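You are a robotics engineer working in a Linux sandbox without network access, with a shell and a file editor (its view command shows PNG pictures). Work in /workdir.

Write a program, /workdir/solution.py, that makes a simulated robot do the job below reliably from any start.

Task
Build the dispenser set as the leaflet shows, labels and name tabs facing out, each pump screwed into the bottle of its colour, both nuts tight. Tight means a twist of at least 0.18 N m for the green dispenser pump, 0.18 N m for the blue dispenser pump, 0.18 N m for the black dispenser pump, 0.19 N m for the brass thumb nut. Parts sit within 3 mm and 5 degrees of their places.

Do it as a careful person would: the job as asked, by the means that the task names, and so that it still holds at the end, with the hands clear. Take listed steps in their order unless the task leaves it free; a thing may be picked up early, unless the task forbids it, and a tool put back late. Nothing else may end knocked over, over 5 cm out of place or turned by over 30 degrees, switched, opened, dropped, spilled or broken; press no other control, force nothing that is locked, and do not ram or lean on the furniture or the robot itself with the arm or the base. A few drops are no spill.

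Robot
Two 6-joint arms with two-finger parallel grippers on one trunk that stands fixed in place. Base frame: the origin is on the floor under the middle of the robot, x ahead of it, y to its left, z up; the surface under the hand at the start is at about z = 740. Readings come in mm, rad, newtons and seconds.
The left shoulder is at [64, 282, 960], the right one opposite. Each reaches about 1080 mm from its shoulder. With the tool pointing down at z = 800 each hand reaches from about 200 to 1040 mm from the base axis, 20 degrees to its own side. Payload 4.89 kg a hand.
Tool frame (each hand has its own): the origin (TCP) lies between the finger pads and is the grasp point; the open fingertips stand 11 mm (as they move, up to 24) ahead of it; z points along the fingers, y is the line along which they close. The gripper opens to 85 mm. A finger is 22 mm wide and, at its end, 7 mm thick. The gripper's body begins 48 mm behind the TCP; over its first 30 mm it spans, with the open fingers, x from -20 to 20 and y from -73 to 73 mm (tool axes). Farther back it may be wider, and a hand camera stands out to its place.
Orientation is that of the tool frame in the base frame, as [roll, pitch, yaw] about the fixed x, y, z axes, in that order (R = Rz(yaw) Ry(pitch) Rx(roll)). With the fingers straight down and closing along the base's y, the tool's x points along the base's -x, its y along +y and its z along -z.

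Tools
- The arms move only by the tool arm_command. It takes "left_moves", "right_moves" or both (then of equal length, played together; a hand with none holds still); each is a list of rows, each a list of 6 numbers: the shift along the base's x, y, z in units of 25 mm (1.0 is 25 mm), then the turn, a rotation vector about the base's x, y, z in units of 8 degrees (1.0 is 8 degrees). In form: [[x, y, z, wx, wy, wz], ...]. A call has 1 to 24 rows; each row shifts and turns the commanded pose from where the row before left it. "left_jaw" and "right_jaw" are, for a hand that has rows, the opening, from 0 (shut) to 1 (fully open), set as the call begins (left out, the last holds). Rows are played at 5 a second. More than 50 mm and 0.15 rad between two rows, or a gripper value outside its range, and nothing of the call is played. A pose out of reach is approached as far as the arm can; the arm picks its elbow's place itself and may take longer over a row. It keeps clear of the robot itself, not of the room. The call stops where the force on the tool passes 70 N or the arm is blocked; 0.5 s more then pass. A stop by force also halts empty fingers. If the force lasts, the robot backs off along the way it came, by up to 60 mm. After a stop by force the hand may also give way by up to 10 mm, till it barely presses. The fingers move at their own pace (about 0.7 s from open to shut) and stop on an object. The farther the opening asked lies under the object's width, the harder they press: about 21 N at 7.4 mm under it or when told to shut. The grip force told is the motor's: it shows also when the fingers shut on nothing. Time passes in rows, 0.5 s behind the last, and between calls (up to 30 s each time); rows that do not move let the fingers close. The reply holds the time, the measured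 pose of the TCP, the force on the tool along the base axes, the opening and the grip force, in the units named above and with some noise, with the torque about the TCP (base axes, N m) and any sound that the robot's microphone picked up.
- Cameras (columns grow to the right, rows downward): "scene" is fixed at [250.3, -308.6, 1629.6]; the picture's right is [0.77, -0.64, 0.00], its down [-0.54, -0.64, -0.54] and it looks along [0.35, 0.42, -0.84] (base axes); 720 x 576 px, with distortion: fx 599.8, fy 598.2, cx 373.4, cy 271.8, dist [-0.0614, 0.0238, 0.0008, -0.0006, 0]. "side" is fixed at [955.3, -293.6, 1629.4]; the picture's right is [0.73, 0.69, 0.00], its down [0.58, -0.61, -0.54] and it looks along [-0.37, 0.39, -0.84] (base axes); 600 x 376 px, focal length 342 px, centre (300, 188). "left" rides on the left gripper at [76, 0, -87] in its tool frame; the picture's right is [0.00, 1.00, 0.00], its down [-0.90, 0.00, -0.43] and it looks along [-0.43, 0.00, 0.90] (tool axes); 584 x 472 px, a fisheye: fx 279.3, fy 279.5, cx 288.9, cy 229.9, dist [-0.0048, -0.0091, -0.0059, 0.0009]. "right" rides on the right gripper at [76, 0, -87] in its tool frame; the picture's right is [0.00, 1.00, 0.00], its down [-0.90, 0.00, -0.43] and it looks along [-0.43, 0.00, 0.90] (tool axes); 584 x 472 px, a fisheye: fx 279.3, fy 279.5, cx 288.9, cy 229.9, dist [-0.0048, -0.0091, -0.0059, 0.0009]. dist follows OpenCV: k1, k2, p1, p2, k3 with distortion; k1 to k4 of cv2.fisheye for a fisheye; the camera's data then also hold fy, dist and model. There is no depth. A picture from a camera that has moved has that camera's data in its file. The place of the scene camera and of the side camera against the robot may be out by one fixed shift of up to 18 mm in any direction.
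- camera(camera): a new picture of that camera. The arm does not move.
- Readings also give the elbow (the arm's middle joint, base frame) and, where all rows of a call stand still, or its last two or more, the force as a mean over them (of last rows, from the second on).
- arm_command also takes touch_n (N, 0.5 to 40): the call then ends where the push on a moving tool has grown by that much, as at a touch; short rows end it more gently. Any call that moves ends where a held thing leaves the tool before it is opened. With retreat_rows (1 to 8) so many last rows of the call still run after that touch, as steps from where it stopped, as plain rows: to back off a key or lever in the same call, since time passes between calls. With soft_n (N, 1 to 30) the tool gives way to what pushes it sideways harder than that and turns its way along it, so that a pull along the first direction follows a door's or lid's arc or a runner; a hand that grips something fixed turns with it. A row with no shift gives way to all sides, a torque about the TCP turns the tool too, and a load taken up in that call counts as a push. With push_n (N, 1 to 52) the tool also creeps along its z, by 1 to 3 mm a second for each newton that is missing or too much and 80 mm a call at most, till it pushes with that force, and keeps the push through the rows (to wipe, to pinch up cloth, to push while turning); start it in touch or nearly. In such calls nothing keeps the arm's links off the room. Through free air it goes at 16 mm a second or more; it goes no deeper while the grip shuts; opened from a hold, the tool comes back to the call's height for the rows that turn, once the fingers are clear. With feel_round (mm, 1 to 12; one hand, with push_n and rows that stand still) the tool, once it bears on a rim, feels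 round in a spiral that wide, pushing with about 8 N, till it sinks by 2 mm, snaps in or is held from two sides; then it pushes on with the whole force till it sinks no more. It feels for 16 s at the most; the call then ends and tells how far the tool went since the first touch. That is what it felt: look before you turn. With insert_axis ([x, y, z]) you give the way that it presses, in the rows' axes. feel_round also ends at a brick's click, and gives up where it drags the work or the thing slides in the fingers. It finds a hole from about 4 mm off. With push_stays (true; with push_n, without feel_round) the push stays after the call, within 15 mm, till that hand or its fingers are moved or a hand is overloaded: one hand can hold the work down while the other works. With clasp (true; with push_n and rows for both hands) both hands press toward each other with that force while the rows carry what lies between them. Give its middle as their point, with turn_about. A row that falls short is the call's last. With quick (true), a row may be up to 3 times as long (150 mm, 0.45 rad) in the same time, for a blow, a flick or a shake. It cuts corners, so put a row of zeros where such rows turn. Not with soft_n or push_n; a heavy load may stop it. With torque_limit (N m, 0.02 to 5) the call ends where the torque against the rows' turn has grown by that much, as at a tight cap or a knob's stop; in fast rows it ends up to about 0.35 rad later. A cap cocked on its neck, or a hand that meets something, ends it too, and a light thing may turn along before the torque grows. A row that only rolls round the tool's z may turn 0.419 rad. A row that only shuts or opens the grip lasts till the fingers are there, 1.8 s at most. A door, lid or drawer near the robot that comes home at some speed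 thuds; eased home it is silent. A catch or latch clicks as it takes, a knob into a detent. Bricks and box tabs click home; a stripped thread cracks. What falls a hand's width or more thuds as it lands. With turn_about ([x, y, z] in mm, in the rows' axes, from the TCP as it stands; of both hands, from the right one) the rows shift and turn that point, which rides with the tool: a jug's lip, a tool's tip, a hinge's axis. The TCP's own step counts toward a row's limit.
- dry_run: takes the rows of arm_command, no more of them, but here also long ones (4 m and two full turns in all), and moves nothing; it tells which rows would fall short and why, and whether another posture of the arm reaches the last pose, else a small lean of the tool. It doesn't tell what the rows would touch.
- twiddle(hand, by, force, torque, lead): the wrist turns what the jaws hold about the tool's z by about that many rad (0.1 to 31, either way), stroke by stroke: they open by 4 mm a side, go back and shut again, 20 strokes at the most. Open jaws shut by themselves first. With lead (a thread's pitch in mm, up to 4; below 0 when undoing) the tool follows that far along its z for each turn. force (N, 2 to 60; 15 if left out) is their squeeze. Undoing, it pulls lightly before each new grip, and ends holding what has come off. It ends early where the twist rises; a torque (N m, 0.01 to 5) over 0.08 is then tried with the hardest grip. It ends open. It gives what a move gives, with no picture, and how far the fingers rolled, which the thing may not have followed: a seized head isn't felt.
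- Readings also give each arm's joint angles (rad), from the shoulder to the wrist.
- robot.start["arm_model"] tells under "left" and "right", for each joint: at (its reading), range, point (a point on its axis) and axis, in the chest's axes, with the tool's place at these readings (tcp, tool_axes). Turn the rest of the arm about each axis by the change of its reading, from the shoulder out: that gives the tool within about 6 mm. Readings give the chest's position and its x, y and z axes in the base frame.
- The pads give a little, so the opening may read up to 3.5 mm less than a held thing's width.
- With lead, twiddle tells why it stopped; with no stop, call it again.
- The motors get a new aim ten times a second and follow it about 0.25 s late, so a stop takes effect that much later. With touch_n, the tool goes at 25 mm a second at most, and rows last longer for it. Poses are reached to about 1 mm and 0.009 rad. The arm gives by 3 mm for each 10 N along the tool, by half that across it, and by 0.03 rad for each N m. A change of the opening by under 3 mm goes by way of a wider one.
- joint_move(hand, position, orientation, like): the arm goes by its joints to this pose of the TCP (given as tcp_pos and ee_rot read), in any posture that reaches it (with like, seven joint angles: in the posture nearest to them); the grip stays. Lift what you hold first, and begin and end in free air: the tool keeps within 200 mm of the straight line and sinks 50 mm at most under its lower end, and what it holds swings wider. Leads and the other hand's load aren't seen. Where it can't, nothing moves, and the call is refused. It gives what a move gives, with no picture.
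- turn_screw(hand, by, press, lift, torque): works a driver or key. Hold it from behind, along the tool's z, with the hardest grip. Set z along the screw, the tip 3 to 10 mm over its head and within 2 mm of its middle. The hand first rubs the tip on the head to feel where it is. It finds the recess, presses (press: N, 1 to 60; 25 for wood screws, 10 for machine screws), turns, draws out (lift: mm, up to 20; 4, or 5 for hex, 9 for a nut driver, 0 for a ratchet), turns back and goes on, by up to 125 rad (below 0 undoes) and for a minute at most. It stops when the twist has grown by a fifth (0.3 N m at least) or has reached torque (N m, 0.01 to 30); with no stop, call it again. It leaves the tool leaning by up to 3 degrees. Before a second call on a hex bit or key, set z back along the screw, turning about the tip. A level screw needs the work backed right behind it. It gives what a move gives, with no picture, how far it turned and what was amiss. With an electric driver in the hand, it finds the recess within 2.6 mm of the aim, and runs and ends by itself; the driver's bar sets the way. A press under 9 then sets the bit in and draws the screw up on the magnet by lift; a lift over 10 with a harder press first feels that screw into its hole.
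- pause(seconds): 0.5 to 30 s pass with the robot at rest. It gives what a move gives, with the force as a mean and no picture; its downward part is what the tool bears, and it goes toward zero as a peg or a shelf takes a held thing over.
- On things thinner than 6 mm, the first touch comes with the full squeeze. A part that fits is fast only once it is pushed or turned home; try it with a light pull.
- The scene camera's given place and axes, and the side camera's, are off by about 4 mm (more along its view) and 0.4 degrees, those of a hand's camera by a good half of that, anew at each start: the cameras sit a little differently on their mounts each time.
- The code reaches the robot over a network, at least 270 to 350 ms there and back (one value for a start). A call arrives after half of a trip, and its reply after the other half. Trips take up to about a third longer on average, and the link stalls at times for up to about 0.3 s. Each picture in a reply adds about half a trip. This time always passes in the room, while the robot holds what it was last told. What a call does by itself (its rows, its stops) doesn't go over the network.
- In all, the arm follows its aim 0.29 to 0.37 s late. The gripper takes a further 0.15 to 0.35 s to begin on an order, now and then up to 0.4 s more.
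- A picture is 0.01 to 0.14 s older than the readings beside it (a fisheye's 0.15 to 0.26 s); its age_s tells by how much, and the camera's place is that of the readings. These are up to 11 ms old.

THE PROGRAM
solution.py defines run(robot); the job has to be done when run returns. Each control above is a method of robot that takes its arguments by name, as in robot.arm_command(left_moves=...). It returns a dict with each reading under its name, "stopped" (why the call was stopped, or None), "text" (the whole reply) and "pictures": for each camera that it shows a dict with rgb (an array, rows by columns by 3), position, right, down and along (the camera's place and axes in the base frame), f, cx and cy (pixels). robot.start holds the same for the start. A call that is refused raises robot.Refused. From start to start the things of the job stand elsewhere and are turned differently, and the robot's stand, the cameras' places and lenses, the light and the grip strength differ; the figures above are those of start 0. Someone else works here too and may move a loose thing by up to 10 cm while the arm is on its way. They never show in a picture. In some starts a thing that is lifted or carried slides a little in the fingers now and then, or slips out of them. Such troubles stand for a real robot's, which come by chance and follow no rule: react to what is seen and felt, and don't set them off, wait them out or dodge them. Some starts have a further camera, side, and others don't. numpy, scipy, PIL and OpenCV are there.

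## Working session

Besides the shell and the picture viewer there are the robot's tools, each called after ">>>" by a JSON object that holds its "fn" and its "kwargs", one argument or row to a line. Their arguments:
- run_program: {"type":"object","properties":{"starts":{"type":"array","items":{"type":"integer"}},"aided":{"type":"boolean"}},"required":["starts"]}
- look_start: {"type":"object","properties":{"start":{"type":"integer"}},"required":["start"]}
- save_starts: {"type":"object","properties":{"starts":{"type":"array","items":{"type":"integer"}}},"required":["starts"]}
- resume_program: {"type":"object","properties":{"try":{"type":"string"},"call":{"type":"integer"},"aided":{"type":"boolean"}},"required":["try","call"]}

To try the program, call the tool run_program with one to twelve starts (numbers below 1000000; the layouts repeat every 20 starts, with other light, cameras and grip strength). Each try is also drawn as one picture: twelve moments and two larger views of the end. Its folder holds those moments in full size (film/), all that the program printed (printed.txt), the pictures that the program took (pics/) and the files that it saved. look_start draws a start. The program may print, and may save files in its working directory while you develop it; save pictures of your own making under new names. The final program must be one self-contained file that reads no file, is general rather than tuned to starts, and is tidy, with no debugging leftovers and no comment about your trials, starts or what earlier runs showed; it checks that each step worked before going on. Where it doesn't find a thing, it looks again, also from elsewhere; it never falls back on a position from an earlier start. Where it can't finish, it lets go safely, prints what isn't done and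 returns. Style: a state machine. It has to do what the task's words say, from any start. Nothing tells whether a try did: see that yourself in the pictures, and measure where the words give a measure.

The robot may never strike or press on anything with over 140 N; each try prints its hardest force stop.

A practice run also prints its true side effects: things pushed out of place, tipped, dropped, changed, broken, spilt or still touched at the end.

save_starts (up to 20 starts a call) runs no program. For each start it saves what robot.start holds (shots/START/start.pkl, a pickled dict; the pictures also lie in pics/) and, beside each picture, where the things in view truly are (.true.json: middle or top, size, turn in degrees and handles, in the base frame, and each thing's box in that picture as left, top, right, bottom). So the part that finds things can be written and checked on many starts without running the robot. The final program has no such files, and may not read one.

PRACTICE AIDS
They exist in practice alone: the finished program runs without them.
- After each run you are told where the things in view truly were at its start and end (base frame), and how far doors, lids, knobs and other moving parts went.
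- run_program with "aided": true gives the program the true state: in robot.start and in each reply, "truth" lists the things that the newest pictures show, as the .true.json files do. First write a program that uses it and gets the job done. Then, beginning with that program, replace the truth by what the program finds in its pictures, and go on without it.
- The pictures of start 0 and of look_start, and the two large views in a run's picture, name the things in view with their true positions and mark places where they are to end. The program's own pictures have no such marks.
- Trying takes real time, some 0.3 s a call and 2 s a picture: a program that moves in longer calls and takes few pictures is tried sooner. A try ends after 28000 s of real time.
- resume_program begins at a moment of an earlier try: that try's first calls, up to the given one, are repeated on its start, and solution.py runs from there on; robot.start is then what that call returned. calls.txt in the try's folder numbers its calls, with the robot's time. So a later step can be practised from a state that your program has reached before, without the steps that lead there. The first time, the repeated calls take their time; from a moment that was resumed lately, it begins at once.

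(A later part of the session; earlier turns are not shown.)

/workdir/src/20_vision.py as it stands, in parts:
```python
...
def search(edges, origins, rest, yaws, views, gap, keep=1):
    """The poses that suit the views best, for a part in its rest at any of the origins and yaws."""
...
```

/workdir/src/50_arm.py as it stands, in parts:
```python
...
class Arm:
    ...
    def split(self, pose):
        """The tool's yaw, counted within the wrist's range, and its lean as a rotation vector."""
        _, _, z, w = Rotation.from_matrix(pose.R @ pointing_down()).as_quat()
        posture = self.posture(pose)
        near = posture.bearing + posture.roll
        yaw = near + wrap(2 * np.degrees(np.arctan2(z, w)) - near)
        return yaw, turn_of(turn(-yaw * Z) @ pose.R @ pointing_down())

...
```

>>> {"fn": "run_program", "kwargs": {
  "starts": [212,300,302,304,310,301,303,305,307,309,311,313],
  "aided": true
}}

```text
start 212: the program ran to its end; ended at 1739 s after 788 calls; force stops 0; side effects: none; picture: runs/014_start212/film.png
truly, at the start (base frame, mm): body wash bottle middle [812.0, 179.0, 804.0], turned 113.0 degrees; green name tab middle [656.0, 162.0, 759.0], turned -97.0 degrees; conditioner bottle middle [828.0, 265.0, 804.0], turned -172.0 degrees; blue name tab middle [696.0, 157.0, 759.0], turned -97.0 degrees; lotion bottle middle [600.0, 290.0, 804.0], turned -99.0 degrees; black name tab middle [616.0, 166.0, 759.0], turned -97.0 degrees; locking bar middle [659.0, -116.0, 756.0], turned -88.0 degrees; drip trough middle [566.0, -35.0, 748.0], turned -95.0 degrees; green dispenser pump middle [842.0, -328.0, 811.0], turned -91.0 degrees; blue dispenser pump middle [702.0, -326.0, 811.0], turned -91.0 degrees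; black dispenser pump middle [772.0, -327.0, 811.0], turned -91.0 degrees; brass thumb nut middle [569.0, -193.0, 747.0], turned 52.0 degrees; brass thumb nut middle [755.0, -242.0, 747.0], turned -161.0 degrees; blue dispenser pump head middle [702.0, -331.0, 896.0], slid to -0.0 (shut 0.0, open 11.0); black dispenser pump head middle [772.0, -333.0, 896.0], slid to -0.0 (shut 0.0, open 11.0); green dispenser pump head middle [842.0, -334.0, 896.0], slid to -0.0 (shut 0.0, open 11.0)
truly, at the end (base frame, mm): body wash bottle middle [834.0, 23.0, 810.0], turned -91.0 degrees; green name tab middle [656.0, 162.0, 759.0], turned -97.0 degrees; conditioner bottle middle [834.0, -51.0, 810.0], turned -91.0 degrees; blue name tab middle [696.0, 157.0, 759.0], turned -97.0 degrees; lotion bottle middle [835.0, -123.0, 810.0], turned -91.0 degrees; black name tab middle [616.0, 166.0, 759.0], turned -97.0 degrees; locking bar middle [835.0, -49.0, 856.0], turned -90.0 degrees; drip trough middle [566.0, -35.0, 748.0], turned -95.0 degrees; green dispenser pump middle [834.0, 23.0, 817.0], turned -88.0 degrees; blue dispenser pump middle [834.0, -51.0, 817.0], turned -89.0 degrees; black dispenser pump middle [835.0, -123.0, 817.0], turned -86.0 degrees; brass thumb nut middle [834.0, -178.0, 865.0], turned 87.0 degrees; brass thumb nut middle [835.0, 78.0, 865.0], turned -94.0 degrees; grid frame middle [615.0, -705.0, 754.0], turned -90.0 degrees; card reader middle [595.0, 460.0, 747.0], turned -94.0 degrees; lock cover middle [610.0, 760.0, 754.0], turned -89.0 degrees
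truly, parts that move: blue dispenser pump head slides from 0 (shut) to 11 (open) mm: -0 at the start, -0 to -0 on the way, -0 at the end; black dispenser pump head slides from 0 (shut) to 11 (open) mm: -0 at the start, -0 to -0 on the way, -0 at the end; green dispenser pump head slides from 0 (shut) to 11 (open) mm: -0 at the start, -0 to -0 on the way, -0 at the end
cwd /workdir/runs/014_start212
#666 PICK: the drip trough is not where it was
#681 PICK: the drip trough is not where it was
#696 PICK: the drip trough is not where it was
#711 PICK: the drip trough is not where it was
#726 PICK: the drip trough is not where it was
#741 PICK: the drip trough is not where it was
#756 PICK: the drip trough is not where it was
#771 PICK: the drip trough is not where it was
#786 PICK: the drip trough is not where it was
Not done: drip trough, black name tab, blue name tab, green name tab.
calls 788 real 1333 cpu 44

start 300: the program ran to its end; ended at 1785 s after 863 calls; force stops 0; side effects: none; picture: runs/014_start300/film.png
truly, at the start (base frame, mm): body wash bottle middle [555.0, 344.0, 804.0], turned 147.0 degrees; green name tab middle [676.0, 257.0, 759.0], turned -114.0 degrees; conditioner bottle middle [835.0, 181.0, 804.0], turned 178.0 degrees; blue name tab middle [713.0, 241.0, 759.0], turned -114.0 degrees; lotion bottle middle [662.0, 379.0, 804.0], turned 29.0 degrees; black name tab middle [639.0, 273.0, 759.0], turned -114.0 degrees; locking bar middle [615.0, -60.0, 756.0], turned -95.0 degrees; drip trough middle [527.0, 10.0, 748.0], turned -88.0 degrees; green dispenser pump middle [794.0, -272.0, 811.0], turned -91.0 degrees; blue dispenser pump middle [654.0, -270.0, 811.0], turned -91.0 degrees; black dispenser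 pump middle [724.0, -271.0, 811.0], turned -91.0 degrees; brass thumb nut middle [759.0, -187.0, 747.0], turned 107.0 degrees; brass thumb nut middle [522.0, -139.0, 747.0], turned 124.0 degrees; blue dispenser pump head middle [654.0, -275.0, 896.0], slid to -0.0 (shut 0.0, open 11.0); black dispenser pump head middle [724.0, -276.0, 896.0], slid to -0.0 (shut 0.0, open 11.0); green dispenser pump head middle [794.0, -277.0, 896.0], slid to -0.0 (shut 0.0, open 11.0)
truly, at the end (base frame, mm): body wash bottle middle [785.0, 71.0, 810.0], turned -114.0 degrees; green name tab middle [706.0, 73.0, 776.0], turned -90.0 degrees; conditioner bottle middle [784.0, 1.0, 810.0], turned -90.0 degrees; blue name tab middle [706.0, 1.0, 776.0], turned -90.0 degrees; lotion bottle middle [784.0, -71.0, 810.0], turned -111.0 degrees; black name tab middle [706.0, -72.0, 776.0], turned -89.0 degrees; locking bar middle [784.0, 0.0, 856.0], turned -90.0 degrees; drip trough middle [737.0, -1.0, 774.0], turned -90.0 degrees; green dispenser pump middle [785.0, 71.0, 817.0], turned -116.0 degrees; blue dispenser pump middle [784.0, 1.0, 817.0], turned -89.0 degrees; black dispenser pump middle [784.0, -71.0, 817.0], turned -113.0 degrees; brass thumb nut middle [785.0, 128.0, 865.0], turned -176.0 degrees; brass thumb nut middle [784.0, -128.0, 865.0], turned 112.0 degrees; grid frame middle [565.0, -655.0, 754.0], turned -90.0 degrees; card reader middle [545.0, 510.0, 747.0], turned -94.0 degrees; frame rest middle [565.0, -655.0, 746.0], turned -90.0 degrees
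truly, parts that move: blue dispenser pump head slides from 0 (shut) to 11 (open) mm: -0 at the start, -0 to -0 on the way, -0 at the end; black dispenser pump head slides from 0 (shut) to 11 (open) mm: -0 at the start, -0 to -0 on the way, -0 at the end; green dispenser pump head slides from 0 (shut) to 11 (open) mm: -0 at the start, -0 to -0 on the way, -0 at the end
cwd /workdir/runs/014_start300
The dispenser set is built.
calls 863 real 1507 cpu 51

start 302: the program ran to its end; ended at 1687 s after 822 calls; force stops 0; side effects: none; picture: runs/014_start302/film.png
truly, at the start (base frame, mm): body wash bottle middle [618.0, 308.0, 804.0], turned 120.0 degrees; green name tab middle [543.0, 217.0, 759.0], turned -90.0 degrees; conditioner bottle middle [744.0, 342.0, 804.0], turned -115.0 degrees; blue name tab middle [583.0, 217.0, 759.0], turned -90.0 degrees; lotion bottle middle [736.0, 217.0, 804.0], turned -38.0 degrees; black name tab middle [503.0, 217.0, 759.0], turned -90.0 degrees; locking bar middle [627.0, 0.0, 756.0], turned -88.0 degrees; drip trough middle [534.0, -31.0, 748.0], turned -89.0 degrees; green dispenser pump middle [862.0, -287.0, 811.0], turned -88.0 degrees; blue dispenser pump middle [722.0, -292.0, 811.0], turned -88.0 degrees; black dispenser pump middle [792.0, -290.0, 811.0], turned -88.0 degrees; brass thumb nut middle [616.0, -233.0, 747.0], turned 153.0 degrees; brass thumb nut middle [614.0, -407.0, 747.0], turned 84.0 degrees; blue dispenser pump head middle [722.0, -298.0, 896.0], slid to -0.0 (shut 0.0, open 11.0); black dispenser pump head middle [792.0, -295.0, 896.0], slid to -0.0 (shut 0.0, open 11.0); tab block middle [543.0, 217.0, 747.0], turned -90.0 degrees
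truly, at the end (base frame, mm): body wash bottle middle [784.0, 73.0, 810.0], turned -114.0 degrees; green name tab middle [707.0, 73.0, 776.0], turned -90.0 degrees; conditioner bottle middle [785.0, 1.0, 810.0], turned -90.0 degrees; blue name tab middle [707.0, 0.0, 776.0], turned -89.0 degrees; lotion bottle middle [785.0, -71.0, 810.0], turned -111.0 degrees; black name tab middle [706.0, -72.0, 776.0], turned -90.0 degrees; locking bar middle [784.0, 0.0, 856.0], turned -90.0 degrees; drip trough middle [737.0, 0.0, 774.0], turned -90.0 degrees; green dispenser pump middle [785.0, 73.0, 817.0], turned -116.0 degrees; blue dispenser pump middle [785.0, 1.0, 817.0], turned -90.0 degrees; black dispenser pump middle [785.0, -71.0, 817.0], turned -114.0 degrees; brass thumb nut middle [784.0, 128.0, 865.0], turned 170.0 degrees; brass thumb nut middle [785.0, -128.0, 865.0], turned 92.0 degrees; grid frame middle [565.0, -655.0, 754.0], turned -90.0 degrees; card reader middle [545.0, 510.0, 747.0], turned -94.0 degrees; frame rest middle [565.0, -655.0, 746.0], turned -90.0 degrees
truly, parts that move: blue dispenser pump head slides from 0 (shut) to 11 (open) mm: -0 at the start, -0 to -0 on the way, -0 at the end; black dispenser pump head slides from 0 (shut) to 11 (open) mm: -0 at the start, -0 to -0 on the way, -0 at the end; green dispenser pump head slides from 0 (shut) to 11 (open) mm: -0 at the start, -0 to -0 on the way, -0 at the end
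cwd /workdir/runs/014_start302
#515 PICK: the fingers met something over the green pump
The dispenser set is built.
calls 822 real 1400 cpu 42

start 304: the program ran to its end; ended at 1732 s after 812 calls; force stops 0; side effects: none; picture: runs/014_start304/film.png
truly, at the start (base frame, mm): body wash bottle middle [666.0, 340.0, 804.0], turned 13.0 degrees; green name tab middle [547.0, 351.0, 759.0], turned -76.0 degrees; conditioner bottle middle [753.0, 424.0, 804.0], turned -57.0 degrees; blue name tab middle [585.0, 361.0, 759.0], turned -76.0 degrees; lotion bottle middle [420.0, 447.0, 804.0], turned -22.0 degrees; black name tab middle [508.0, 341.0, 759.0], turned -76.0 degrees; locking bar middle [515.0, 91.0, 756.0], turned -82.0 degrees; drip trough middle [413.0, 132.0, 748.0], turned -95.0 degrees; green dispenser pump middle [652.0, -158.0, 811.0], turned -92.0 degrees; blue dispenser pump middle [512.0, -152.0, 811.0], turned -92.0 degrees; black dispenser pump middle [582.0, -155.0, 811.0], turned -92.0 degrees; brass thumb nut middle [424.0, -52.0, 747.0], turned 116.0 degrees; brass thumb nut middle [395.0, -112.0, 747.0], turned 2.0 degrees; blue dispenser pump head middle [512.0, -157.0, 896.0], slid to -0.0 (shut 0.0, open 11.0); black dispenser pump head middle [582.0, -160.0, 896.0], slid to -0.0 (shut 0.0, open 11.0); green dispenser pump head middle [652.0, -163.0, 896.0], slid to -0.0 (shut 0.0, open 11.0)
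truly, at the end (base frame, mm): body wash bottle middle [685.0, 172.0, 810.0], turned -114.0 degrees; green name tab middle [607.0, 172.0, 776.0], turned -90.0 degrees; conditioner bottle middle [685.0, 100.0, 810.0], turned -91.0 degrees; blue name tab middle [606.0, 100.0, 776.0], turned -90.0 degrees; lotion bottle middle [684.0, 27.0, 810.0], turned -111.0 degrees; black name tab middle [607.0, 28.0, 776.0], turned -90.0 degrees; locking bar middle [684.0, 100.0, 856.0], turned -90.0 degrees; drip trough middle [637.0, 99.0, 774.0], turned -90.0 degrees; green dispenser pump middle [685.0, 172.0, 818.0], turned -114.0 degrees; blue dispenser pump middle [685.0, 100.0, 817.0], turned -89.0 degrees; black dispenser pump middle [684.0, 27.0, 817.0], turned -114.0 degrees; brass thumb nut middle [685.0, 228.0, 865.0], turned 119.0 degrees; brass thumb nut middle [684.0, -28.0, 865.0], turned -26.0 degrees; grid frame middle [465.0, -555.0, 754.0], turned -90.0 degrees; card reader middle [445.0, 610.0, 747.0], turned -94.0 degrees; frame rest middle [465.0, -555.0, 746.0], turned -90.0 degrees
truly, parts that move: blue dispenser pump head slides from 0 (shut) to 11 (open) mm: -0 at the start, -0 to -0 on the way, -0 at the end; black dispenser pump head slides from 0 (shut) to 11 (open) mm: -0 at the start, -0 to -0 on the way, -0 at the end; green dispenser pump head slides from 0 (shut) to 11 (open) mm: -0 at the start, -0 to -0 on the way, -0 at the end
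cwd /workdir/runs/014_start304
The dispenser set is built.
calls 812 real 1389 cpu 39

start 310: the program ran to its end; ended at 1886 s after 949 calls; force stops 0; side effects: none; picture: runs/014_start310/film.png
truly, at the start (base frame, mm): body wash bottle middle [733.0, 432.0, 804.0], turned -29.0 degrees; green name tab middle [523.0, 296.0, 759.0], turned -88.0 degrees; conditioner bottle middle [834.0, 372.0, 804.0], turned 115.0 degrees; blue name tab middle [563.0, 298.0, 759.0], turned -88.0 degrees; lotion bottle middle [718.0, 244.0, 804.0], turned 75.0 degrees; black name tab middle [483.0, 295.0, 759.0], turned -88.0 degrees; locking bar middle [581.0, -54.0, 756.0], turned -90.0 degrees; drip trough middle [470.0, -3.0, 748.0], turned 87.0 degrees; green dispenser pump middle [813.0, -236.0, 811.0], turned -91.0 degrees; blue dispenser pump middle [673.0, -233.0, 811.0], turned -91.0 degrees; black dispenser pump middle [743.0, -235.0, 811.0], turned -91.0 degrees; brass thumb nut middle [500.0, -277.0, 747.0], turned -11.0 degrees; brass thumb nut middle [449.0, -233.0, 747.0], turned -159.0 degrees; blue dispenser pump head middle [673.0, -238.0, 896.0], slid to -0.0 (shut 0.0, open 11.0); black dispenser pump head middle [743.0, -240.0, 896.0], slid to -0.0 (shut 0.0, open 11.0); bar rest middle [581.0, -54.0, 747.0], turned -90.0 degrees
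truly, at the end (base frame, mm): body wash bottle middle [735.0, 123.0, 810.0], turned -114.0 degrees; green name tab middle [657.0, 122.0, 776.0], turned -90.0 degrees; conditioner bottle middle [735.0, 50.0, 810.0], turned -91.0 degrees; blue name tab middle [657.0, 50.0, 776.0], turned -90.0 degrees; lotion bottle middle [735.0, -22.0, 810.0], turned -111.0 degrees; black name tab middle [657.0, -22.0, 776.0], turned -90.0 degrees; locking bar middle [735.0, 50.0, 856.0], turned -90.0 degrees; drip trough middle [688.0, 51.0, 774.0], turned -90.0 degrees; green dispenser pump middle [735.0, 123.0, 817.0], turned -114.0 degrees; blue dispenser pump middle [735.0, 50.0, 817.0], turned -89.0 degrees; black dispenser pump middle [735.0, -22.0, 817.0], turned -116.0 degrees; brass thumb nut middle [735.0, -78.0, 865.0], turned -4.0 degrees; brass thumb nut middle [735.0, 178.0, 865.0], turned -147.0 degrees; grid frame middle [515.0, -605.0, 754.0], turned -90.0 degrees; card reader middle [495.0, 560.0, 747.0], turned -94.0 degrees; frame rest middle [515.0, -605.0, 746.0], turned -90.0 degrees
truly, parts that move: blue dispenser pump head slides from 0 (shut) to 11 (open) mm: -0 at the start, -0 to -0 on the way, -0 at the end; black dispenser pump head slides from 0 (shut) to 11 (open) mm: -0 at the start, -0 to -0 on the way, -0 at the end; green dispenser pump head slides from 0 (shut) to 11 (open) mm: -0 at the start, -0 to -0 on the way, -0 at the end
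cwd /workdir/runs/014_start310
#668 PLACE: the drip trough does not go in
#732 PLACE: the drip trough does not go in
The dispenser set is built.
calls 949 real 1562 cpu 40

start 301: the program ran to its end; ended at 1335 s after 642 calls; force stops 0; side effects: none; picture: runs/014_start301/film.png
truly, at the start (base frame, mm): body wash bottle middle [362.0, 115.0, 804.0], turned -117.0 degrees; green name tab middle [501.0, 217.0, 759.0], turned -104.0 degrees; conditioner bottle middle [691.0, 212.0, 804.0], turned -123.0 degrees; blue name tab middle [539.0, 208.0, 759.0], turned -104.0 degrees; lotion bottle middle [514.0, 315.0, 804.0], turned -3.0 degrees; black name tab middle [462.0, 227.0, 759.0], turned -104.0 degrees; locking bar middle [520.0, -2.0, 756.0], turned -82.0 degrees; drip trough middle [433.0, -3.0, 748.0], turned -91.0 degrees; green dispenser pump middle [680.0, -326.0, 811.0], turned -89.0 degrees; blue dispenser pump middle [540.0, -328.0, 811.0], turned -89.0 degrees; black dispenser pump middle [610.0, -327.0, 811.0], turned -89.0 degrees; brass thumb nut middle [431.0, -328.0, 747.0], turned -21.0 degrees; brass thumb nut middle [512.0, -229.0, 747.0], turned -96.0 degrees; black dispenser pump head middle [610.0, -332.0, 896.0], slid to -0.0 (shut 0.0, open 11.0); blue dispenser pump head middle [540.0, -333.0, 896.0], slid to -0.0 (shut 0.0, open 11.0); green dispenser pump head middle [680.0, -331.0, 896.0], slid to -0.0 (shut 0.0, open 11.0)
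truly, at the end (base frame, mm): body wash bottle middle [642.0, -42.0, 786.0], turned 0.0 degrees; green name tab middle [502.0, 216.0, 759.0], turned -104.0 degrees; conditioner bottle middle [685.0, 1.0, 810.0], turned -89.0 degrees; blue name tab middle [542.0, 208.0, 759.0], turned -104.0 degrees; lotion bottle middle [686.0, -72.0, 810.0], turned -93.0 degrees; black name tab middle [519.0, 211.0, 756.0], turned 75.0 degrees; locking bar middle [523.0, -3.0, 756.0], turned -85.0 degrees; drip trough middle [646.0, 27.0, 804.0], turned -91.0 degrees; green dispenser pump middle [720.0, -256.0, 754.0], turned 50.0 degrees; blue dispenser pump middle [613.0, -154.0, 758.0], turned 77.0 degrees; black dispenser pump middle [729.0, -234.0, 751.0], turned -23.0 degrees; brass thumb nut middle [419.0, -331.0, 752.0], turned -88.0 degrees; brass thumb nut middle [514.0, -229.0, 747.0], turned -84.0 degrees; grid frame middle [465.0, -655.0, 754.0], turned -90.0 degrees; frame rest middle [465.0, -655.0, 746.0], turned -90.0 degrees; card reader middle [445.0, 510.0, 747.0], turned -94.0 degrees
truly, parts that move: black dispenser pump head slides from 0 (shut) to 11 (open) mm: -0 at the start, -0 to -0 on the way, -0 at the end; blue dispenser pump head slides from 0 (shut) to 11 (open) mm: -0 at the start, -0 to -0 on the way, -0 at the end; green dispenser pump head slides from 0 (shut) to 11 (open) mm: -0 at the start, -0 to -0 on the way, -0 at the end
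cwd /workdir/runs/014_start301
#165 PLACE: dropped on purpose green bottle
FELL green bottle ([664.0, 76.0, 791.0], -98.0, 90)
#202 PLACE: dropped on purpose locking bar
FELL locking bar ([537.0, -2.0, 756.0], -84.0, 0)
#235 PLACE: dropped on purpose left nut
FELL left nut ([514.0, -229.0, 747.0], -84.0, 0)
#272 PLACE: dropped on purpose right nut
FELL right nut ([419.0, -331.0, 752.0], -88.0, 90)
#306 PLACE: dropped on purpose black pump
FELL black pump ([727.0, -237.0, 754.0], -20.0, 90)
#341 PLACE: dropped on purpose blue pump
FELL blue pump ([613.0, -154.0, 758.0], 77.0, 93)
#379 PLACE: dropped on purpose green pump
FELL green pump ([720.0, -256.0, 754.0], 50.0, 90)
#424 PLACE: the drip trough has slipped out
#453 PICK: the fingers met something over the drip trough
#489 PLACE: the drip trough has slipped out
SKIP drip trough ([646.0, 27.0, 804.0], -91.0, 13)
#535 FIND: skipped
#549 PLACE: dropped on purpose black name tab
FELL black name tab ([509.0, 215.0, 768.0], 79.0, 180)
#585 PLACE: dropped on purpose blue name tab
FELL blue name tab ([540.0, 208.0, 759.0], -104.0, 0)
#617 PLACE: dropped on purpose green name tab
FELL green name tab ([502.0, 216.0, 759.0], -104.0, 13)
The dispenser set is built.
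calls 642 real 895 cpu 48

start 303: the program ran to its end; ended at 1103 s after 543 calls; force stops 0; side effects: none; picture: runs/014_start303/film.png
truly, at the start (base frame, mm): body wash bottle middle [613.0, 441.0, 804.0], turned -28.0 degrees; green name tab middle [575.0, 301.0, 759.0], turned -86.0 degrees; conditioner bottle middle [832.0, 434.0, 804.0], turned -37.0 degrees; blue name tab middle [614.0, 304.0, 759.0], turned -86.0 degrees; lotion bottle middle [737.0, 445.0, 804.0], turned 17.0 degrees; black name tab middle [535.0, 299.0, 759.0], turned -86.0 degrees; locking bar middle [644.0, 87.0, 756.0], turned -90.0 degrees; drip trough middle [563.0, 78.0, 748.0], turned -90.0 degrees; green dispenser pump middle [793.0, -164.0, 811.0], turned -90.0 degrees; blue dispenser pump middle [653.0, -165.0, 811.0], turned -90.0 degrees; black dispenser pump middle [723.0, -165.0, 811.0], turned -90.0 degrees; brass thumb nut middle [525.0, -171.0, 747.0], turned -2.0 degrees; brass thumb nut middle [544.0, -72.0, 747.0], turned 74.0 degrees; blue dispenser pump head middle [653.0, -171.0, 896.0], slid to -0.0 (shut 0.0, open 11.0); black dispenser pump head middle [723.0, -170.0, 896.0], slid to -0.0 (shut 0.0, open 11.0); green dispenser pump head middle [793.0, -169.0, 896.0], slid to -0.0 (shut 0.0, open 11.0)
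truly, at the end (base frame, mm): body wash bottle middle [785.0, 172.0, 810.0], turned -90.0 degrees; green name tab middle [593.0, 289.0, 768.0], turned -85.0 degrees; conditioner bottle middle [785.0, 101.0, 810.0], turned -89.0 degrees; blue name tab middle [679.0, 189.0, 754.0], turned -92.0 degrees; lotion bottle middle [666.0, 435.0, 804.0], turned 12.0 degrees; black name tab middle [706.0, 29.0, 776.0], turned -90.0 degrees; locking bar middle [645.0, 88.0, 756.0], turned -90.0 degrees; drip trough middle [737.0, 101.0, 774.0], turned -90.0 degrees; green dispenser pump middle [737.0, 62.0, 784.0], turned -179.0 degrees; blue dispenser pump middle [653.0, -165.0, 811.0], turned -87.0 degrees; black dispenser pump middle [746.0, -161.0, 754.0], turned -13.0 degrees; brass thumb nut middle [575.0, -129.0, 747.0], turned -29.0 degrees; brass thumb nut middle [541.0, -72.0, 747.0], turned 78.0 degrees; card reader middle [545.0, 610.0, 747.0], turned -94.0 degrees; grid frame middle [565.0, -555.0, 754.0], turned -90.0 degrees; frame rest middle [565.0, -555.0, 746.0], turned -90.0 degrees
truly, parts that move: blue dispenser pump head slides from 0 (shut) to 11 (open) mm: -0 at the start, -0 to -0 on the way, -0 at the end; black dispenser pump head slides from 0 (shut) to 11 (open) mm: -0 at the start, -0 to -0 on the way, -0 at the end; green dispenser pump head slides from 0 (shut) to 11 (open) mm: -0 at the start, -0 to -0 on the way, -0 at the end
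cwd /workdir/runs/014_start303
#76 PICK: the black bottle is not where it was
#96 PLACE: dropped on purpose black bottle
FELL black bottle ([666.0, 435.0, 804.0], 12.0, 0)
#211 PLACE: dropped on purpose locking bar
FELL locking bar ([645.0, 88.0, 756.0], -90.0, 0)
#248 PLACE: dropped on purpose left nut
FELL left nut ([541.0, -72.0, 747.0], 78.0, 0)
#283 PLACE: dropped on purpose right nut
FELL right nut ([575.0, -129.0, 747.0], -29.0, 0)
#318 PLACE: dropped on purpose black pump
FELL black pump ([746.0, -161.0, 754.0], -13.0, 90)
#353 PLACE: dropped on purpose blue pump
FELL blue pump ([653.0, -165.0, 811.0], -87.0, 0)
#387 PLACE: dropped on purpose green pump
FELL green pump ([748.0, -87.0, 828.0], -170.0, 122)
#484 PLACE: dropped on purpose blue name tab
FELL blue name tab ([679.0, 189.0, 754.0], -92.0, 0)
#518 PLACE: dropped on purpose green name tab
FELL green name tab ([593.0, 289.0, 768.0], -85.0, 0)
The dispenser set is built.
calls 543 real 759 cpu 37

start 305: the program ran to its end; ended at 1219 s after 605 calls; force stops 0; side effects: none; picture: runs/014_start305/film.png
truly, at the start (base frame, mm): body wash bottle middle [708.0, 249.0, 804.0], turned 3.0 degrees; green name tab middle [485.0, 265.0, 759.0], turned -90.0 degrees; conditioner bottle middle [743.0, 339.0, 804.0], turned -155.0 degrees; blue name tab middle [525.0, 265.0, 759.0], turned -90.0 degrees; lotion bottle middle [593.0, 291.0, 804.0], turned -109.0 degrees; black name tab middle [445.0, 265.0, 759.0], turned -90.0 degrees; locking bar middle [535.0, 43.0, 756.0], turned -92.0 degrees; drip trough middle [399.0, 103.0, 748.0], turned 87.0 degrees; green dispenser pump middle [604.0, -304.0, 811.0], turned -97.0 degrees; blue dispenser pump middle [466.0, -286.0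, 811.0], turned -97.0 degrees; black dispenser pump middle [535.0, -295.0, 811.0], turned -97.0 degrees; brass thumb nut middle [440.0, -115.0, 747.0], turned 53.0 degrees; brass thumb nut middle [529.0, -135.0, 747.0], turned 116.0 degrees; green dispenser pump head middle [604.0, -310.0, 896.0], slid to -0.0 (shut 0.0, open 11.0); black dispenser pump head middle [535.0, -301.0, 896.0], slid to -0.0 (shut 0.0, open 11.0); blue dispenser pump head middle [465.0, -292.0, 896.0], slid to -0.0 (shut 0.0, open 11.0)
truly, at the end (base frame, mm): body wash bottle middle [684.0, 122.0, 810.0], turned -92.0 degrees; green name tab middle [485.0, 265.0, 759.0], turned -90.0 degrees; conditioner bottle middle [684.0, 51.0, 810.0], turned -89.0 degrees; blue name tab middle [525.0, 265.0, 759.0], turned -90.0 degrees; lotion bottle middle [599.0, 276.0, 804.0], turned -108.0 degrees; black name tab middle [445.0, 265.0, 759.0], turned -90.0 degrees; locking bar middle [685.0, 50.0, 856.0], turned -90.0 degrees; drip trough middle [631.0, 52.0, 800.0], turned 94.0 degrees; green dispenser pump middle [686.0, -153.0, 754.0], turned -111.0 degrees; blue dispenser pump middle [635.0, 19.0, 774.0], turned -171.0 degrees; black dispenser pump middle [546.0, -271.0, 871.0], turned -93.0 degrees; brass thumb nut middle [461.0, -112.0, 747.0], turned 59.0 degrees; brass thumb nut middle [685.0, -22.0, 753.0], turned 109.0 degrees; grid frame middle [465.0, -605.0, 754.0], turned -90.0 degrees; card reader middle [445.0, 560.0, 747.0], turned -94.0 degrees; frame rest middle [465.0, -605.0, 746.0], turned -90.0 degrees
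truly, parts that move: green dispenser pump head slides from 0 (shut) to 11 (open) mm: -0 at the start, -0 to -0 on the way, -0 at the end; black dispenser pump head slides from 0 (shut) to 11 (open) mm: -0 at the start, -0 to -0 on the way, -0 at the end; blue dispenser pump head slides from 0 (shut) to 11 (open) mm: -0 at the start, -0 to -0 on the way, -0 at the end
cwd /workdir/runs/014_start305
#83 PLACE: dropped on purpose black bottle
FELL black bottle ([599.0, 276.0, 804.0], -108.0, 0)
#221 PICK: the left nut is not where it was
#263 PLACE: dropped on purpose left nut
FELL left nut ([685.0, -22.0, 753.0], 109.0, 0)
#298 PLACE: dropped on purpose right nut
FELL right nut ([461.0, -112.0, 747.0], 59.0, 0)
#333 PLACE: dropped on purpose black pump
FELL black pump ([546.0, -271.0, 871.0], -94.0, 54)
#366 PLACE: dropped on purpose blue pump
FELL blue pump ([628.0, 9.0, 780.0], 177.0, 90)
#400 PLACE: the right arm was stopped in row 18 (right hand): the held thing left the tool
SKIP green pump ([700.0, -122.0, 751.0], 115.0, 86)
#423 FIND: skipped
#458 PLACE: the drip trough has slipped out
SKIP drip trough ([631.0, 52.0, 800.0], 94.0, 13)
#492 FIND: skipped
#505 PICK: no hand can take the black name tab
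#517 PICK: no hand can take the black name tab
#529 PICK: no hand can take the black name tab
#540 PICK: no hand can take the black name tab
#552 PICK: no hand can take the black name tab
#564 PICK: no hand can take the black name tab
#575 PICK: no hand can take the black name tab
#586 PICK: no hand can take the black name tab
#602 PICK: the black name tab is not where it was
Not done: black name tab, blue name tab, green name tab.
calls 605 real 855 cpu 44

start 307: the program ran to its end; ended at 1089 s after 538 calls; force stops 0; side effects: none; picture: runs/014_start307/film.png
truly, at the start (base frame, mm): body wash bottle middle [740.0, 246.0, 804.0], turned -8.0 degrees; green name tab middle [557.0, 123.0, 759.0], turned -95.0 degrees; conditioner bottle middle [648.0, 218.0, 804.0], turned 74.0 degrees; blue name tab middle [597.0, 120.0, 759.0], turned -95.0 degrees; lotion bottle middle [899.0, 260.0, 804.0], turned -154.0 degrees; black name tab middle [517.0, 126.0, 759.0], turned -95.0 degrees; locking bar middle [642.0, -90.0, 756.0], turned -92.0 degrees; drip trough middle [532.0, -99.0, 748.0], turned 98.0 degrees; green dispenser pump middle [838.0, -374.0, 811.0], turned -90.0 degrees; blue dispenser pump middle [698.0, -375.0, 811.0], turned -90.0 degrees; black dispenser pump middle [768.0, -374.0, 811.0], turned -90.0 degrees; brass thumb nut middle [649.0, -490.0, 747.0], turned 63.0 degrees; brass thumb nut middle [751.0, -480.0, 747.0], turned -154.0 degrees; blue dispenser pump head middle [698.0, -380.0, 896.0], slid to -0.0 (shut 0.0, open 11.0); black dispenser pump head middle [768.0, -380.0, 896.0], slid to -0.0 (shut 0.0, open 11.0); green dispenser pump head middle [838.0, -379.0, 896.0], slid to -0.0 (shut 0.0,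 open 11.0)
truly, at the end (base frame, mm): body wash bottle middle [675.0, 215.0, 804.0], turned -24.0 degrees; green name tab middle [582.0, 223.0, 754.0], turned 89.0 degrees; conditioner bottle middle [786.0, -101.0, 810.0], turned -90.0 degrees; blue name tab middle [628.0, 63.0, 742.0], turned -103.0 degrees; lotion bottle middle [785.0, -172.0, 810.0], turned -90.0 degrees; black name tab middle [707.0, -171.0, 776.0], turned -90.0 degrees; locking bar middle [786.0, -100.0, 856.0], turned -90.0 degrees; drip trough middle [738.0, -100.0, 774.0], turned 90.0 degrees; green dispenser pump middle [793.0, -316.0, 754.0], turned -92.0 degrees; blue dispenser pump middle [786.0, -101.0, 822.0], turned 86.0 degrees; black dispenser pump middle [864.0, -51.0, 754.0], turned 170.0 degrees; brass thumb nut middle [643.0, -500.0, 747.0], turned -107.0 degrees; brass thumb nut middle [765.0, -346.0, 752.0], turned -135.0 degrees; lock cover middle [560.0, 710.0, 754.0], turned -89.0 degrees; switch module middle [590.0, -580.0, 757.0], turned -87.0 degrees; grid frame middle [565.0, -755.0, 754.0], turned -90.0 degrees
truly, parts that move: blue dispenser pump head slides from 0 (shut) to 11 (open) mm: -0 at the start, -0 to -0 on the way, -0 at the end; black dispenser pump head slides from 0 (shut) to 11 (open) mm: -0 at the start, -0 to -0 on the way, -0 at the end; green dispenser pump head slides from 0 (shut) to 11 (open) mm: -0 at the start, -0 to -0 on the way, -0 at the end
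cwd /workdir/runs/014_start307
#183 PLACE: dropped on purpose green bottle
FELL green bottle ([675.0, 215.0, 804.0], -24.0, 0)
#248 PLACE: dropped on purpose left nut
FELL left nut ([765.0, -346.0, 752.0], -135.0, 0)
#282 PLACE: dropped on purpose right nut
FELL right nut ([643.0, -500.0, 747.0], -107.0, 180)
#319 PLACE: dropped on purpose black pump
FELL black pump ([864.0, -51.0, 754.0], 170.0, 90)
#374 PLACE: dropped on purpose green pump
FELL green pump ([793.0, -316.0, 754.0], -92.0, 90)
#479 PLACE: dropped on purpose blue name tab
FELL blue name tab ([628.0, 63.0, 742.0], -103.0, 90)
#513 PLACE: dropped on purpose green name tab
FELL green name tab ([582.0, 223.0, 754.0], 89.0, 180)
The dispenser set is built.
calls 538 real 756 cpu 36

start 309: the program ran to its end; ended at 918 s after 470 calls; force stops 0; side effects: none; picture: runs/014_start309/film.png
truly, at the start (base frame, mm): body wash bottle middle [661.0, 370.0, 804.0], turned -1.0 degrees; green name tab middle [395.0, 252.0, 759.0], turned -95.0 degrees; conditioner bottle middle [534.0, 359.0, 804.0], turned -172.0 degrees; blue name tab middle [435.0, 248.0, 759.0], turned -95.0 degrees; lotion bottle middle [622.0, 275.0, 804.0], turned 107.0 degrees; black name tab middle [355.0, 256.0, 759.0], turned -95.0 degrees; locking bar middle [465.0, 44.0, 756.0], turned -88.0 degrees; drip trough middle [360.0, 40.0, 748.0], turned -88.0 degrees; green dispenser pump middle [619.0, -228.0, 811.0], turned -87.0 degrees; blue dispenser pump middle [479.0, -236.0, 811.0], turned -87.0 degrees; black dispenser pump middle [549.0, -232.0, 811.0], turned -87.0 degrees; brass thumb nut middle [566.0, -132.0, 747.0], turned 177.0 degrees; brass thumb nut middle [463.0, -147.0, 747.0],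 turned 78.0 degrees; green dispenser pump head middle [619.0, -234.0, 896.0], slid to -0.0 (shut 0.0, open 11.0); black dispenser pump head middle [549.0, -237.0, 896.0], slid to -0.0 (shut 0.0, open 11.0); blue dispenser pump head middle [480.0, -241.0, 896.0], slid to -0.0 (shut 0.0, open 11.0)
truly, at the end (base frame, mm): body wash bottle middle [636.0, 122.0, 810.0], turned -89.0 degrees; green name tab middle [395.0, 252.0, 759.0], turned -95.0 degrees; conditioner bottle middle [636.0, 50.0, 810.0], turned -90.0 degrees; blue name tab middle [435.0, 248.0, 759.0], turned -95.0 degrees; lotion bottle middle [532.0, 214.0, 804.0], turned 49.0 degrees; black name tab middle [355.0, 256.0, 759.0], turned -95.0 degrees; locking bar middle [635.0, 50.0, 856.0], turned -90.0 degrees; drip trough middle [585.0, 50.0, 795.0], turned -92.0 degrees; green dispenser pump middle [636.0, 122.0, 822.0], turned 85.0 degrees; blue dispenser pump middle [489.0, -31.0, 756.0], turned -179.0 degrees; black dispenser pump middle [778.0, -226.0, 754.0], turned 18.0 degrees; brass thumb nut middle [589.0, 22.0, 778.0], turned -89.0 degrees; brass thumb nut middle [614.0, -75.0, 779.0], turned -130.0 degrees; grid frame middle [415.0, -605.0, 754.0], turned -90.0 degrees; card reader middle [395.0, 560.0, 747.0], turned -94.0 degrees; frame rest middle [415.0, -605.0, 746.0], turned -90.0 degrees
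truly, parts that move: green dispenser pump head slides from 0 (shut) to 11 (open) mm: -0 at the start, -0 to -0 on the way, -0 at the end; black dispenser pump head slides from 0 (shut) to 11 (open) mm: -0 at the start, -0 to -0 on the way, -0 at the end; blue dispenser pump head slides from 0 (shut) to 11 (open) mm: -0 at the start, -0 to -0 on the way, -0 at the end
cwd /workdir/runs/014_start309
#82 PLACE: dropped on purpose black bottle
FELL black bottle ([553.0, 247.0, 804.0], 89.0, 0)
#227 PLACE: dropped on purpose left nut
FELL left nut ([590.0, 23.0, 778.0], -89.0, 90)
#262 PLACE: dropped on purpose right nut
FELL right nut ([614.0, -75.0, 779.0], -130.0, 180)
#301 PLACE: dropped on purpose black pump
FELL black pump ([778.0, -226.0, 754.0], 18.0, 90)
#337 PLACE: dropped on purpose blue pump
FELL blue pump ([592.0, -12.0, 825.0], 12.0, 27)
#444 PICK: the right arm was short of its aim
#447 FIND: the right arm was short of its aim
#450 FIND: the right arm was short of its aim
#453 FIND: the right arm was short of its aim
#456 FIND: the right arm was short of its aim
#459 FIND: the right arm was short of its aim
#462 FIND: the right arm was short of its aim
#465 FIND: the right arm was short of its aim
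#468 FIND: the right arm was short of its aim
Not done: black name tab, blue name tab, green name tab.
calls 470 real 694 cpu 36

start 311: the program ran to its end; ended at 1153 s after 559 calls; force stops 0; side effects: none; picture: runs/014_start311/film.png
truly, at the start (base frame, mm): body wash bottle middle [537.0, 282.0, 804.0], turned -114.0 degrees; green name tab middle [393.0, 186.0, 759.0], turned -81.0 degrees; conditioner bottle middle [740.0, 316.0, 804.0], turned -67.0 degrees; blue name tab middle [432.0, 192.0, 759.0], turned -81.0 degrees; lotion bottle middle [571.0, 201.0, 804.0], turned 176.0 degrees; black name tab middle [353.0, 180.0, 759.0], turned -81.0 degrees; locking bar middle [485.0, -41.0, 756.0], turned -90.0 degrees; drip trough middle [409.0, -9.0, 748.0], turned -94.0 degrees; green dispenser pump middle [661.0, -296.0, 811.0], turned -93.0 degrees; blue dispenser pump middle [521.0, -289.0, 811.0], turned -93.0 degrees; black dispenser pump middle [591.0, -293.0, 811.0], turned -93.0 degrees; brass thumb nut middle [423.0, -217.0, 747.0], turned 37.0 degrees; brass thumb nut middle [366.0, -186.0, 747.0], turned -159.0 degrees; green dispenser pump head middle [661.0, -301.0, 896.0], slid to -0.0 (shut 0.0, open 11.0); black dispenser pump head middle [591.0, -298.0, 896.0], slid to -0.0 (shut 0.0, open 11.0); blue dispenser pump head middle [521.0, -295.0, 896.0], slid to -0.0 (shut 0.0, open 11.0)
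truly, at the end (base frame, mm): body wash bottle middle [478.0, 244.0, 804.0], turned -105.0 degrees; green name tab middle [510.0, 107.0, 754.0], turned -86.0 degrees; conditioner bottle middle [635.0, 0.0, 810.0], turned -90.0 degrees; blue name tab middle [437.0, 185.0, 768.0], turned -81.0 degrees; lotion bottle middle [634.0, -72.0, 810.0], turned -90.0 degrees; black name tab middle [402.0, 129.0, 750.0], turned -99.0 degrees; locking bar middle [634.0, 0.0, 856.0], turned -90.0 degrees; drip trough middle [588.0, 1.0, 774.0], turned -90.0 degrees; green dispenser pump middle [622.0, -213.0, 754.0], turned 66.0 degrees; blue dispenser pump middle [635.0, 0.0, 822.0], turned 86.0 degrees; black dispenser pump middle [619.0, -178.0, 754.0], turned 65.0 degrees; brass thumb nut middle [475.0, -122.0, 750.0], turned 67.0 degrees; brass thumb nut middle [367.0, -185.0, 747.0], turned -171.0 degrees; grid frame middle [415.0, -655.0, 754.0], turned -90.0 degrees; clutch motor middle [460.0, 585.0, 750.0], turned -84.0 degrees; frame rest middle [415.0, -655.0, 746.0], turned -90.0 degrees
truly, parts that move: green dispenser pump head slides from 0 (shut) to 11 (open) mm: -0 at the start, -0 to -0 on the way, -0 at the end; black dispenser pump head slides from 0 (shut) to 11 (open) mm: -0 at the start, -0 to -0 on the way, -0 at the end; blue dispenser pump head slides from 0 (shut) to 11 (open) mm: -0 at the start, -0 to -0 on the way, -0 at the end
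cwd /workdir/runs/014_start311
#184 PLACE: dropped on purpose green bottle
FELL green bottle ([478.0, 244.0, 804.0], -105.0, 0)
#252 PLACE: dropped on purpose left nut
FELL left nut ([475.0, -122.0, 750.0], 67.0, 37)
#286 PLACE: dropped on purpose right nut
FELL right nut ([367.0, -185.0, 747.0], -171.0, 0)
#320 PLACE: dropped on purpose black pump
FELL black pump ([619.0, -178.0, 754.0], 65.0, 90)
#378 PLACE: dropped on purpose green pump
FELL green pump ([622.0, -213.0, 754.0], 66.0, 90)
#462 PLACE: dropped on purpose black name tab
FELL black name tab ([403.0, 130.0, 751.0], -92.0, 93)
#497 PLACE: dropped on purpose blue name tab
FELL blue name tab ([437.0, 185.0, 768.0], -81.0, 0)
#533 PLACE: dropped on purpose green name tab
FELL green name tab ([510.0, 107.0, 754.0], -86.0, 0)
The dispenser set is built.
calls 559 real 790 cpu 41

start 313: the program ran to its end; ended at 1120 s after 539 calls; force stops 0; side effects: none; picture: runs/014_start313/film.png
truly, at the start (base frame, mm): body wash bottle middle [546.0, 411.0, 804.0], turned 17.0 degrees; green name tab middle [527.0, 273.0, 759.0], turned -82.0 degrees; conditioner bottle middle [692.0, 385.0, 804.0], turned 71.0 degrees; blue name tab middle [566.0, 279.0, 759.0], turned -82.0 degrees; lotion bottle middle [645.0, 261.0, 804.0], turned -133.0 degrees; black name tab middle [487.0, 267.0, 759.0], turned -82.0 degrees; locking bar middle [525.0, 49.0, 756.0], turned -97.0 degrees; drip trough middle [425.0, 61.0, 748.0], turned -100.0 degrees; green dispenser pump middle [684.0, -249.0, 811.0], turned -95.0 degrees; blue dispenser pump middle [545.0, -237.0, 811.0], turned -95.0 degrees; black dispenser pump middle [615.0, -243.0, 811.0], turned -95.0 degrees; brass thumb nut middle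 [439.0, -197.0, 747.0], turned -126.0 degrees; brass thumb nut middle [638.0, -153.0, 747.0], turned -113.0 degrees; blue dispenser pump head middle [545.0, -242.0, 896.0], slid to -0.0 (shut 0.0, open 11.0); black dispenser pump head middle [614.0, -248.0, 896.0], slid to -0.0 (shut 0.0, open 11.0); green dispenser pump head middle [684.0, -255.0, 896.0], slid to -0.0 (shut 0.0, open 11.0)
truly, at the end (base frame, mm): body wash bottle middle [686.0, 121.0, 810.0], turned -88.0 degrees; green name tab middle [556.0, 191.0, 742.0], turned -79.0 degrees; conditioner bottle middle [619.0, 379.0, 804.0], turned 62.0 degrees; blue name tab middle [587.0, 165.0, 754.0], turned -85.0 degrees; lotion bottle middle [686.0, -22.0, 810.0], turned -89.0 degrees; black name tab middle [491.0, 256.0, 768.0], turned -81.0 degrees; locking bar middle [685.0, 50.0, 856.0], turned -90.0 degrees; drip trough middle [611.0, 64.0, 790.0], turned -97.0 degrees; green dispenser pump middle [635.0, -116.0, 756.0], turned 93.0 degrees; blue dispenser pump middle [647.0, 11.0, 780.0], turned 2.0 degrees; black dispenser pump middle [686.0, -22.0, 822.0], turned 86.0 degrees; brass thumb nut middle [628.0, -122.0, 747.0], turned 100.0 degrees; brass thumb nut middle [636.0, -153.0, 747.0], turned -98.0 degrees; grid frame middle [465.0, -605.0, 754.0], turned -90.0 degrees; card reader middle [445.0, 560.0, 747.0], turned -94.0 degrees; frame rest middle [465.0, -605.0, 746.0], turned -90.0 degrees
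truly, parts that move: blue dispenser pump head slides from 0 (shut) to 11 (open) mm: -0 at the start, -0 to -0 on the way, -0 at the end; black dispenser pump head slides from 0 (shut) to 11 (open) mm: -0 at the start, -0 to -0 on the way, -0 at the end; green dispenser pump head slides from 0 (shut) to 11 (open) mm: -0 at the start, -0 to -0 on the way, -0 at the end
cwd /workdir/runs/014_start313
#119 PLACE: dropped on purpose blue bottle
FELL blue bottle ([619.0, 379.0, 804.0], 62.0, 0)
#220 PLACE: dropped on purpose left nut
FELL left nut ([636.0, -153.0, 747.0], -98.0, 0)
#256 PLACE: dropped on purpose right nut
FELL right nut ([628.0, -122.0, 747.0], 100.0, 180)
#311 PICK: the left arm was stopped in row 13 (left hand): the held thing left the tool
#343 PLACE: dropped on purpose blue pump
FELL blue pump ([652.0, 31.0, 780.0], 9.0, 90)
#376 PLACE: dropped on purpose green pump
FELL green pump ([635.0, -116.0, 756.0], 93.0, 92)
#414 PLACE: the drip trough has slipped out
SKIP drip trough ([611.0, 64.0, 790.0], -97.0, 90)
#437 FIND: skipped
#448 PLACE: dropped on purpose black name tab
FELL black name tab ([491.0, 256.0, 768.0], -81.0, 0)
#481 PLACE: dropped on purpose blue name tab
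FELL blue name tab ([587.0, 165.0, 754.0], -85.0, 0)
#514 PLACE: dropped on purpose green name tab
FELL green name tab ([556.0, 191.0, 742.0], -79.0, 90)
The dispenser set is built.
calls 539 real 798 cpu 41
```

```bash
cd /workdir; for s in 300 302 304 310; do echo == $s; dev/lg 014 $s | awk '/RETIGHT/{f=1} f' | python3 -c "
import sys,re
out=''
for l in sys.stdin:
    if 'RETIGHT' in l: print(out); out=' '.join(l.split()[3:])+': '
    elif 'BELIEF' in l: out+=' <'+' '.join(l.split()[2:4]).replace(' q','')+' '+(re.findall(r'TRUE.*yaw (\S+)',l) or ['?'])[0]+'> '
    elif ' T [' in l and not re.search(r' g -?0',l): out+=str(round(100*float(re.search(r' T \[.*,(.*?)\]',l)[1])))+' '
print(out)"; done; echo; dev/rng 014 212 662 700 150 | grep -E "over|measure"; dev/rng 014 302 510 535 150 | grep -v -E "shot|jaw: 1.0"; dev/rng 014 309 440 450 170
```

```text
== 300

left nut:  <before -164.0> 1 19 16 21 27 23 17 16 17 8 13 3 1 -1 -3 -6 -16 3 11 30 30 30  <after True -176.0> 
black pump:  <before -85.0>  <before -90.0> -1 0 0 1 0 2 -4 3 -1 -2 -1 0 5 21 24 25 29 29  <after True -116.0>  <after -114.0> 
green pump:  <before -89.0>  <before -91.0> -2 2 -2 4 -2 3 3 1 0 1 1 2 8 28 28 33  <after True -116.0>  <after -114.0> 
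== 302

left nut:  <before -179.0> 3 15 14 21 26 26 28  <after True 169.0> 
black pump:  <before -90.0>  <before -91.0> 0 -3 1 -2 0 0 1 -2 0 1 1 0 16 28 27 29  <after True -117.0>  <after -114.0> 
green pump:  <before -89.0>  <before -90.0> -1 1 -1 4 1 -2 0 -1 3 1 -4 6 15 23 30 29  <after True -116.0>  <after -114.0> 
== 304

left nut:  <before 124.0> 5 13 17 22 11 11 10 8 3 0 -1 -1 -9 1 4 36 32 33  <after True 119.0> 
black pump:  <before -89.0>  <before -91.0> 2 2 -2 3 -2 4 -2 1 0 3 -1 3 14 24 31 30  <after True -117.0>  <after -114.0> 
green pump:  <before -86.0>  <before -91.0> -1 -1 -3 -1 1 1 -1 1 1 0 -2 3 9 24 31 30  <after True -114.0>  <after -114.0> 
== 310

left nut:  <before -134.0> 5 14 20 18 21 26 27 27  <after True -147.0> 
black pump:  <before -91.0>  <before -91.0> 0 -1 -5 2 0 -1 -1 4 -3 -1 3 0 12 27 27 31  <after True -119.0>  <after -114.0> 
green pump:  <before -85.0>  <before -90.0> 2 2 2 -1 1 -1 -2 4 -2 -1 2 -2 4 24 25 29 29  <after True -114.0>  <after -114.0> 

#666 over-miss q 0.78 0.78 n 121 drip trough [562.4,-71.9,739.5] -95.4 t0.0 | TRUE ([566,-35,740] -95.0 t0,0)
#677 measure q 0.73 0.73 n 384 drip trough [562.6,-70.3,739.5] -95.3 t0.0 | TRUE ([566,-35,740] -95.0 t0,0)
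#681 over-miss q 0.77 0.77 n 121 drip trough [562.6,-70.3,739.5] -95.3 t0.0 | TRUE ([566,-35,740] -95.0 t0,0)
#692 measure q 0.71 0.72 n 384 drip trough [562.6,-71.4,739.5] -95.4 t0.0 | TRUE ([566,-35,740] -95.0 t0,0)
#696 over-miss q 0.76 0.76 n 121 drip trough [562.6,-71.4,739.5] -95.4 t0.0 | TRUE ([566,-35,740] -95.0 t0,0)
#510 r 24 {jaw: 0.48} [863.7,-285.2,970.7] [1.733] w 41.6 g0 F [-0.3,-0.2,0.4] 
#511 r 13 {jaw: 0.48} [864.1,-286.2,948.3] [0.309] w 41.6 g0 F [-0.2,-0.2,-0.8] 
#513 over q 0.63 0.63 n 78 green pump [861,-286.7,855.5] -150.7 t1.1 | TRUE ([862,-287,855] -88.0 t0,0)
#514 r 2 [862.6,-286.4,937.6] [0.511] w 41.6 g0 F [-0.2,-0.3,1.3] 
#515 r 11 {touch_n: 4} [862.9,-286.8,922.5] [0.511] w 41.6 g0 F [0.9,-0.1,1.9] STOP5 
#515 SETBACK the fingers met something over the green pump
#515 STATE RECOVER green pump 1090.0 952 34
#516 r 3 {jaw: 0.56} [862.9,-286.9,922.7] [0.511] w 47.6 g0 F [0.03,-0.23,0.23] 
#517 r 1 [862.4,-286.4,934.9] [0.511] w 47.6 g0 F [-0.5,0.6,-0.8] 
#517 STATE FIND green pump 1093.2 954 34
#518 r 1 [862.6,-286.7,972.5] [0.511] w 47.6 g0 F [-0.3,0.4,-0.1] 
#527 measure q 0.57 0.59 n 234 green pump None | TRUE ([862,-287,855] -88.0 t0,0)
#440 l 8 {jaw: 1.0} [562.4,24.4,914] [-2.356] w 85.0 g0 F [0.3,0.7,0.3] 
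#442 shot 86 left CHECK drip trough
#442 set q 0.47 0.48 n 384 drip trough [586.8,49.9,764.9] 89.9 t0.5 | TRUE ([585,50,766] -92.0 t0,11)
#442 STATE PICK black name tab 866.7 663 35
#443 l 22 [381.5,600.9,1081.4] [3.138] w 85.0 g0 F [-0.7,0.1,0.3] 
#444 r 24 {jaw: 0.8} [347.6,254,1082.7] [3.047] w 68.3 g0 F [0.1,0.6,0.3] 
#444 over-miss q 0.47 0.48 n 384 black name tab [354.9,256.2,744.3] -95.5 t0.0 | TRUE ([355,256,745] -95.0 t0,0)
#444 SETBACK the right was short of its aim
#444 STATE RECOVER black name tab 878.1 669 35
#445 r 3 {jaw: 0.87} [347.7,253.8,1082.7] [3.047] w 74.6 g0 F [0.04,0.12,0.06] 
#446 r 1 [347.7,253.8,1082.7] [3.047] w 74.6 g0 F [0.03,0.29,0.01] 
#446 STATE FIND black name tab 881.1 670 35
#447 r 21 {jaw: 1.0} [349.3,253.5,1082.6] [3.038] w 85.3 g0 F [0,-0.3,-0.1] 
#447 SETBACK the right was short of its aim
#447 STATE RECOVER black name tab 882.6 672 35
#448 r 3 {jaw: 1.0} [349.2,253.5,1082.6] [3.038] w 85.3 g0 F [0.11,-0.06,0.02] 
#449 r 1 [349.2,253.6,1082.6] [3.038] w 85.3 g0 F [-0.04,-0.13,0.08] 
#449 STATE FIND black name tab 885.2 673 35
#450 r 21 {jaw: 1.0} [349.2,253.6,1082.6] [3.038] w 85.3 g0 F [-0.1,0.5,-0.5] 
#450 SETBACK the right was short of its aim
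#450 STATE RECOVER black name tab 886.6 674 35
```

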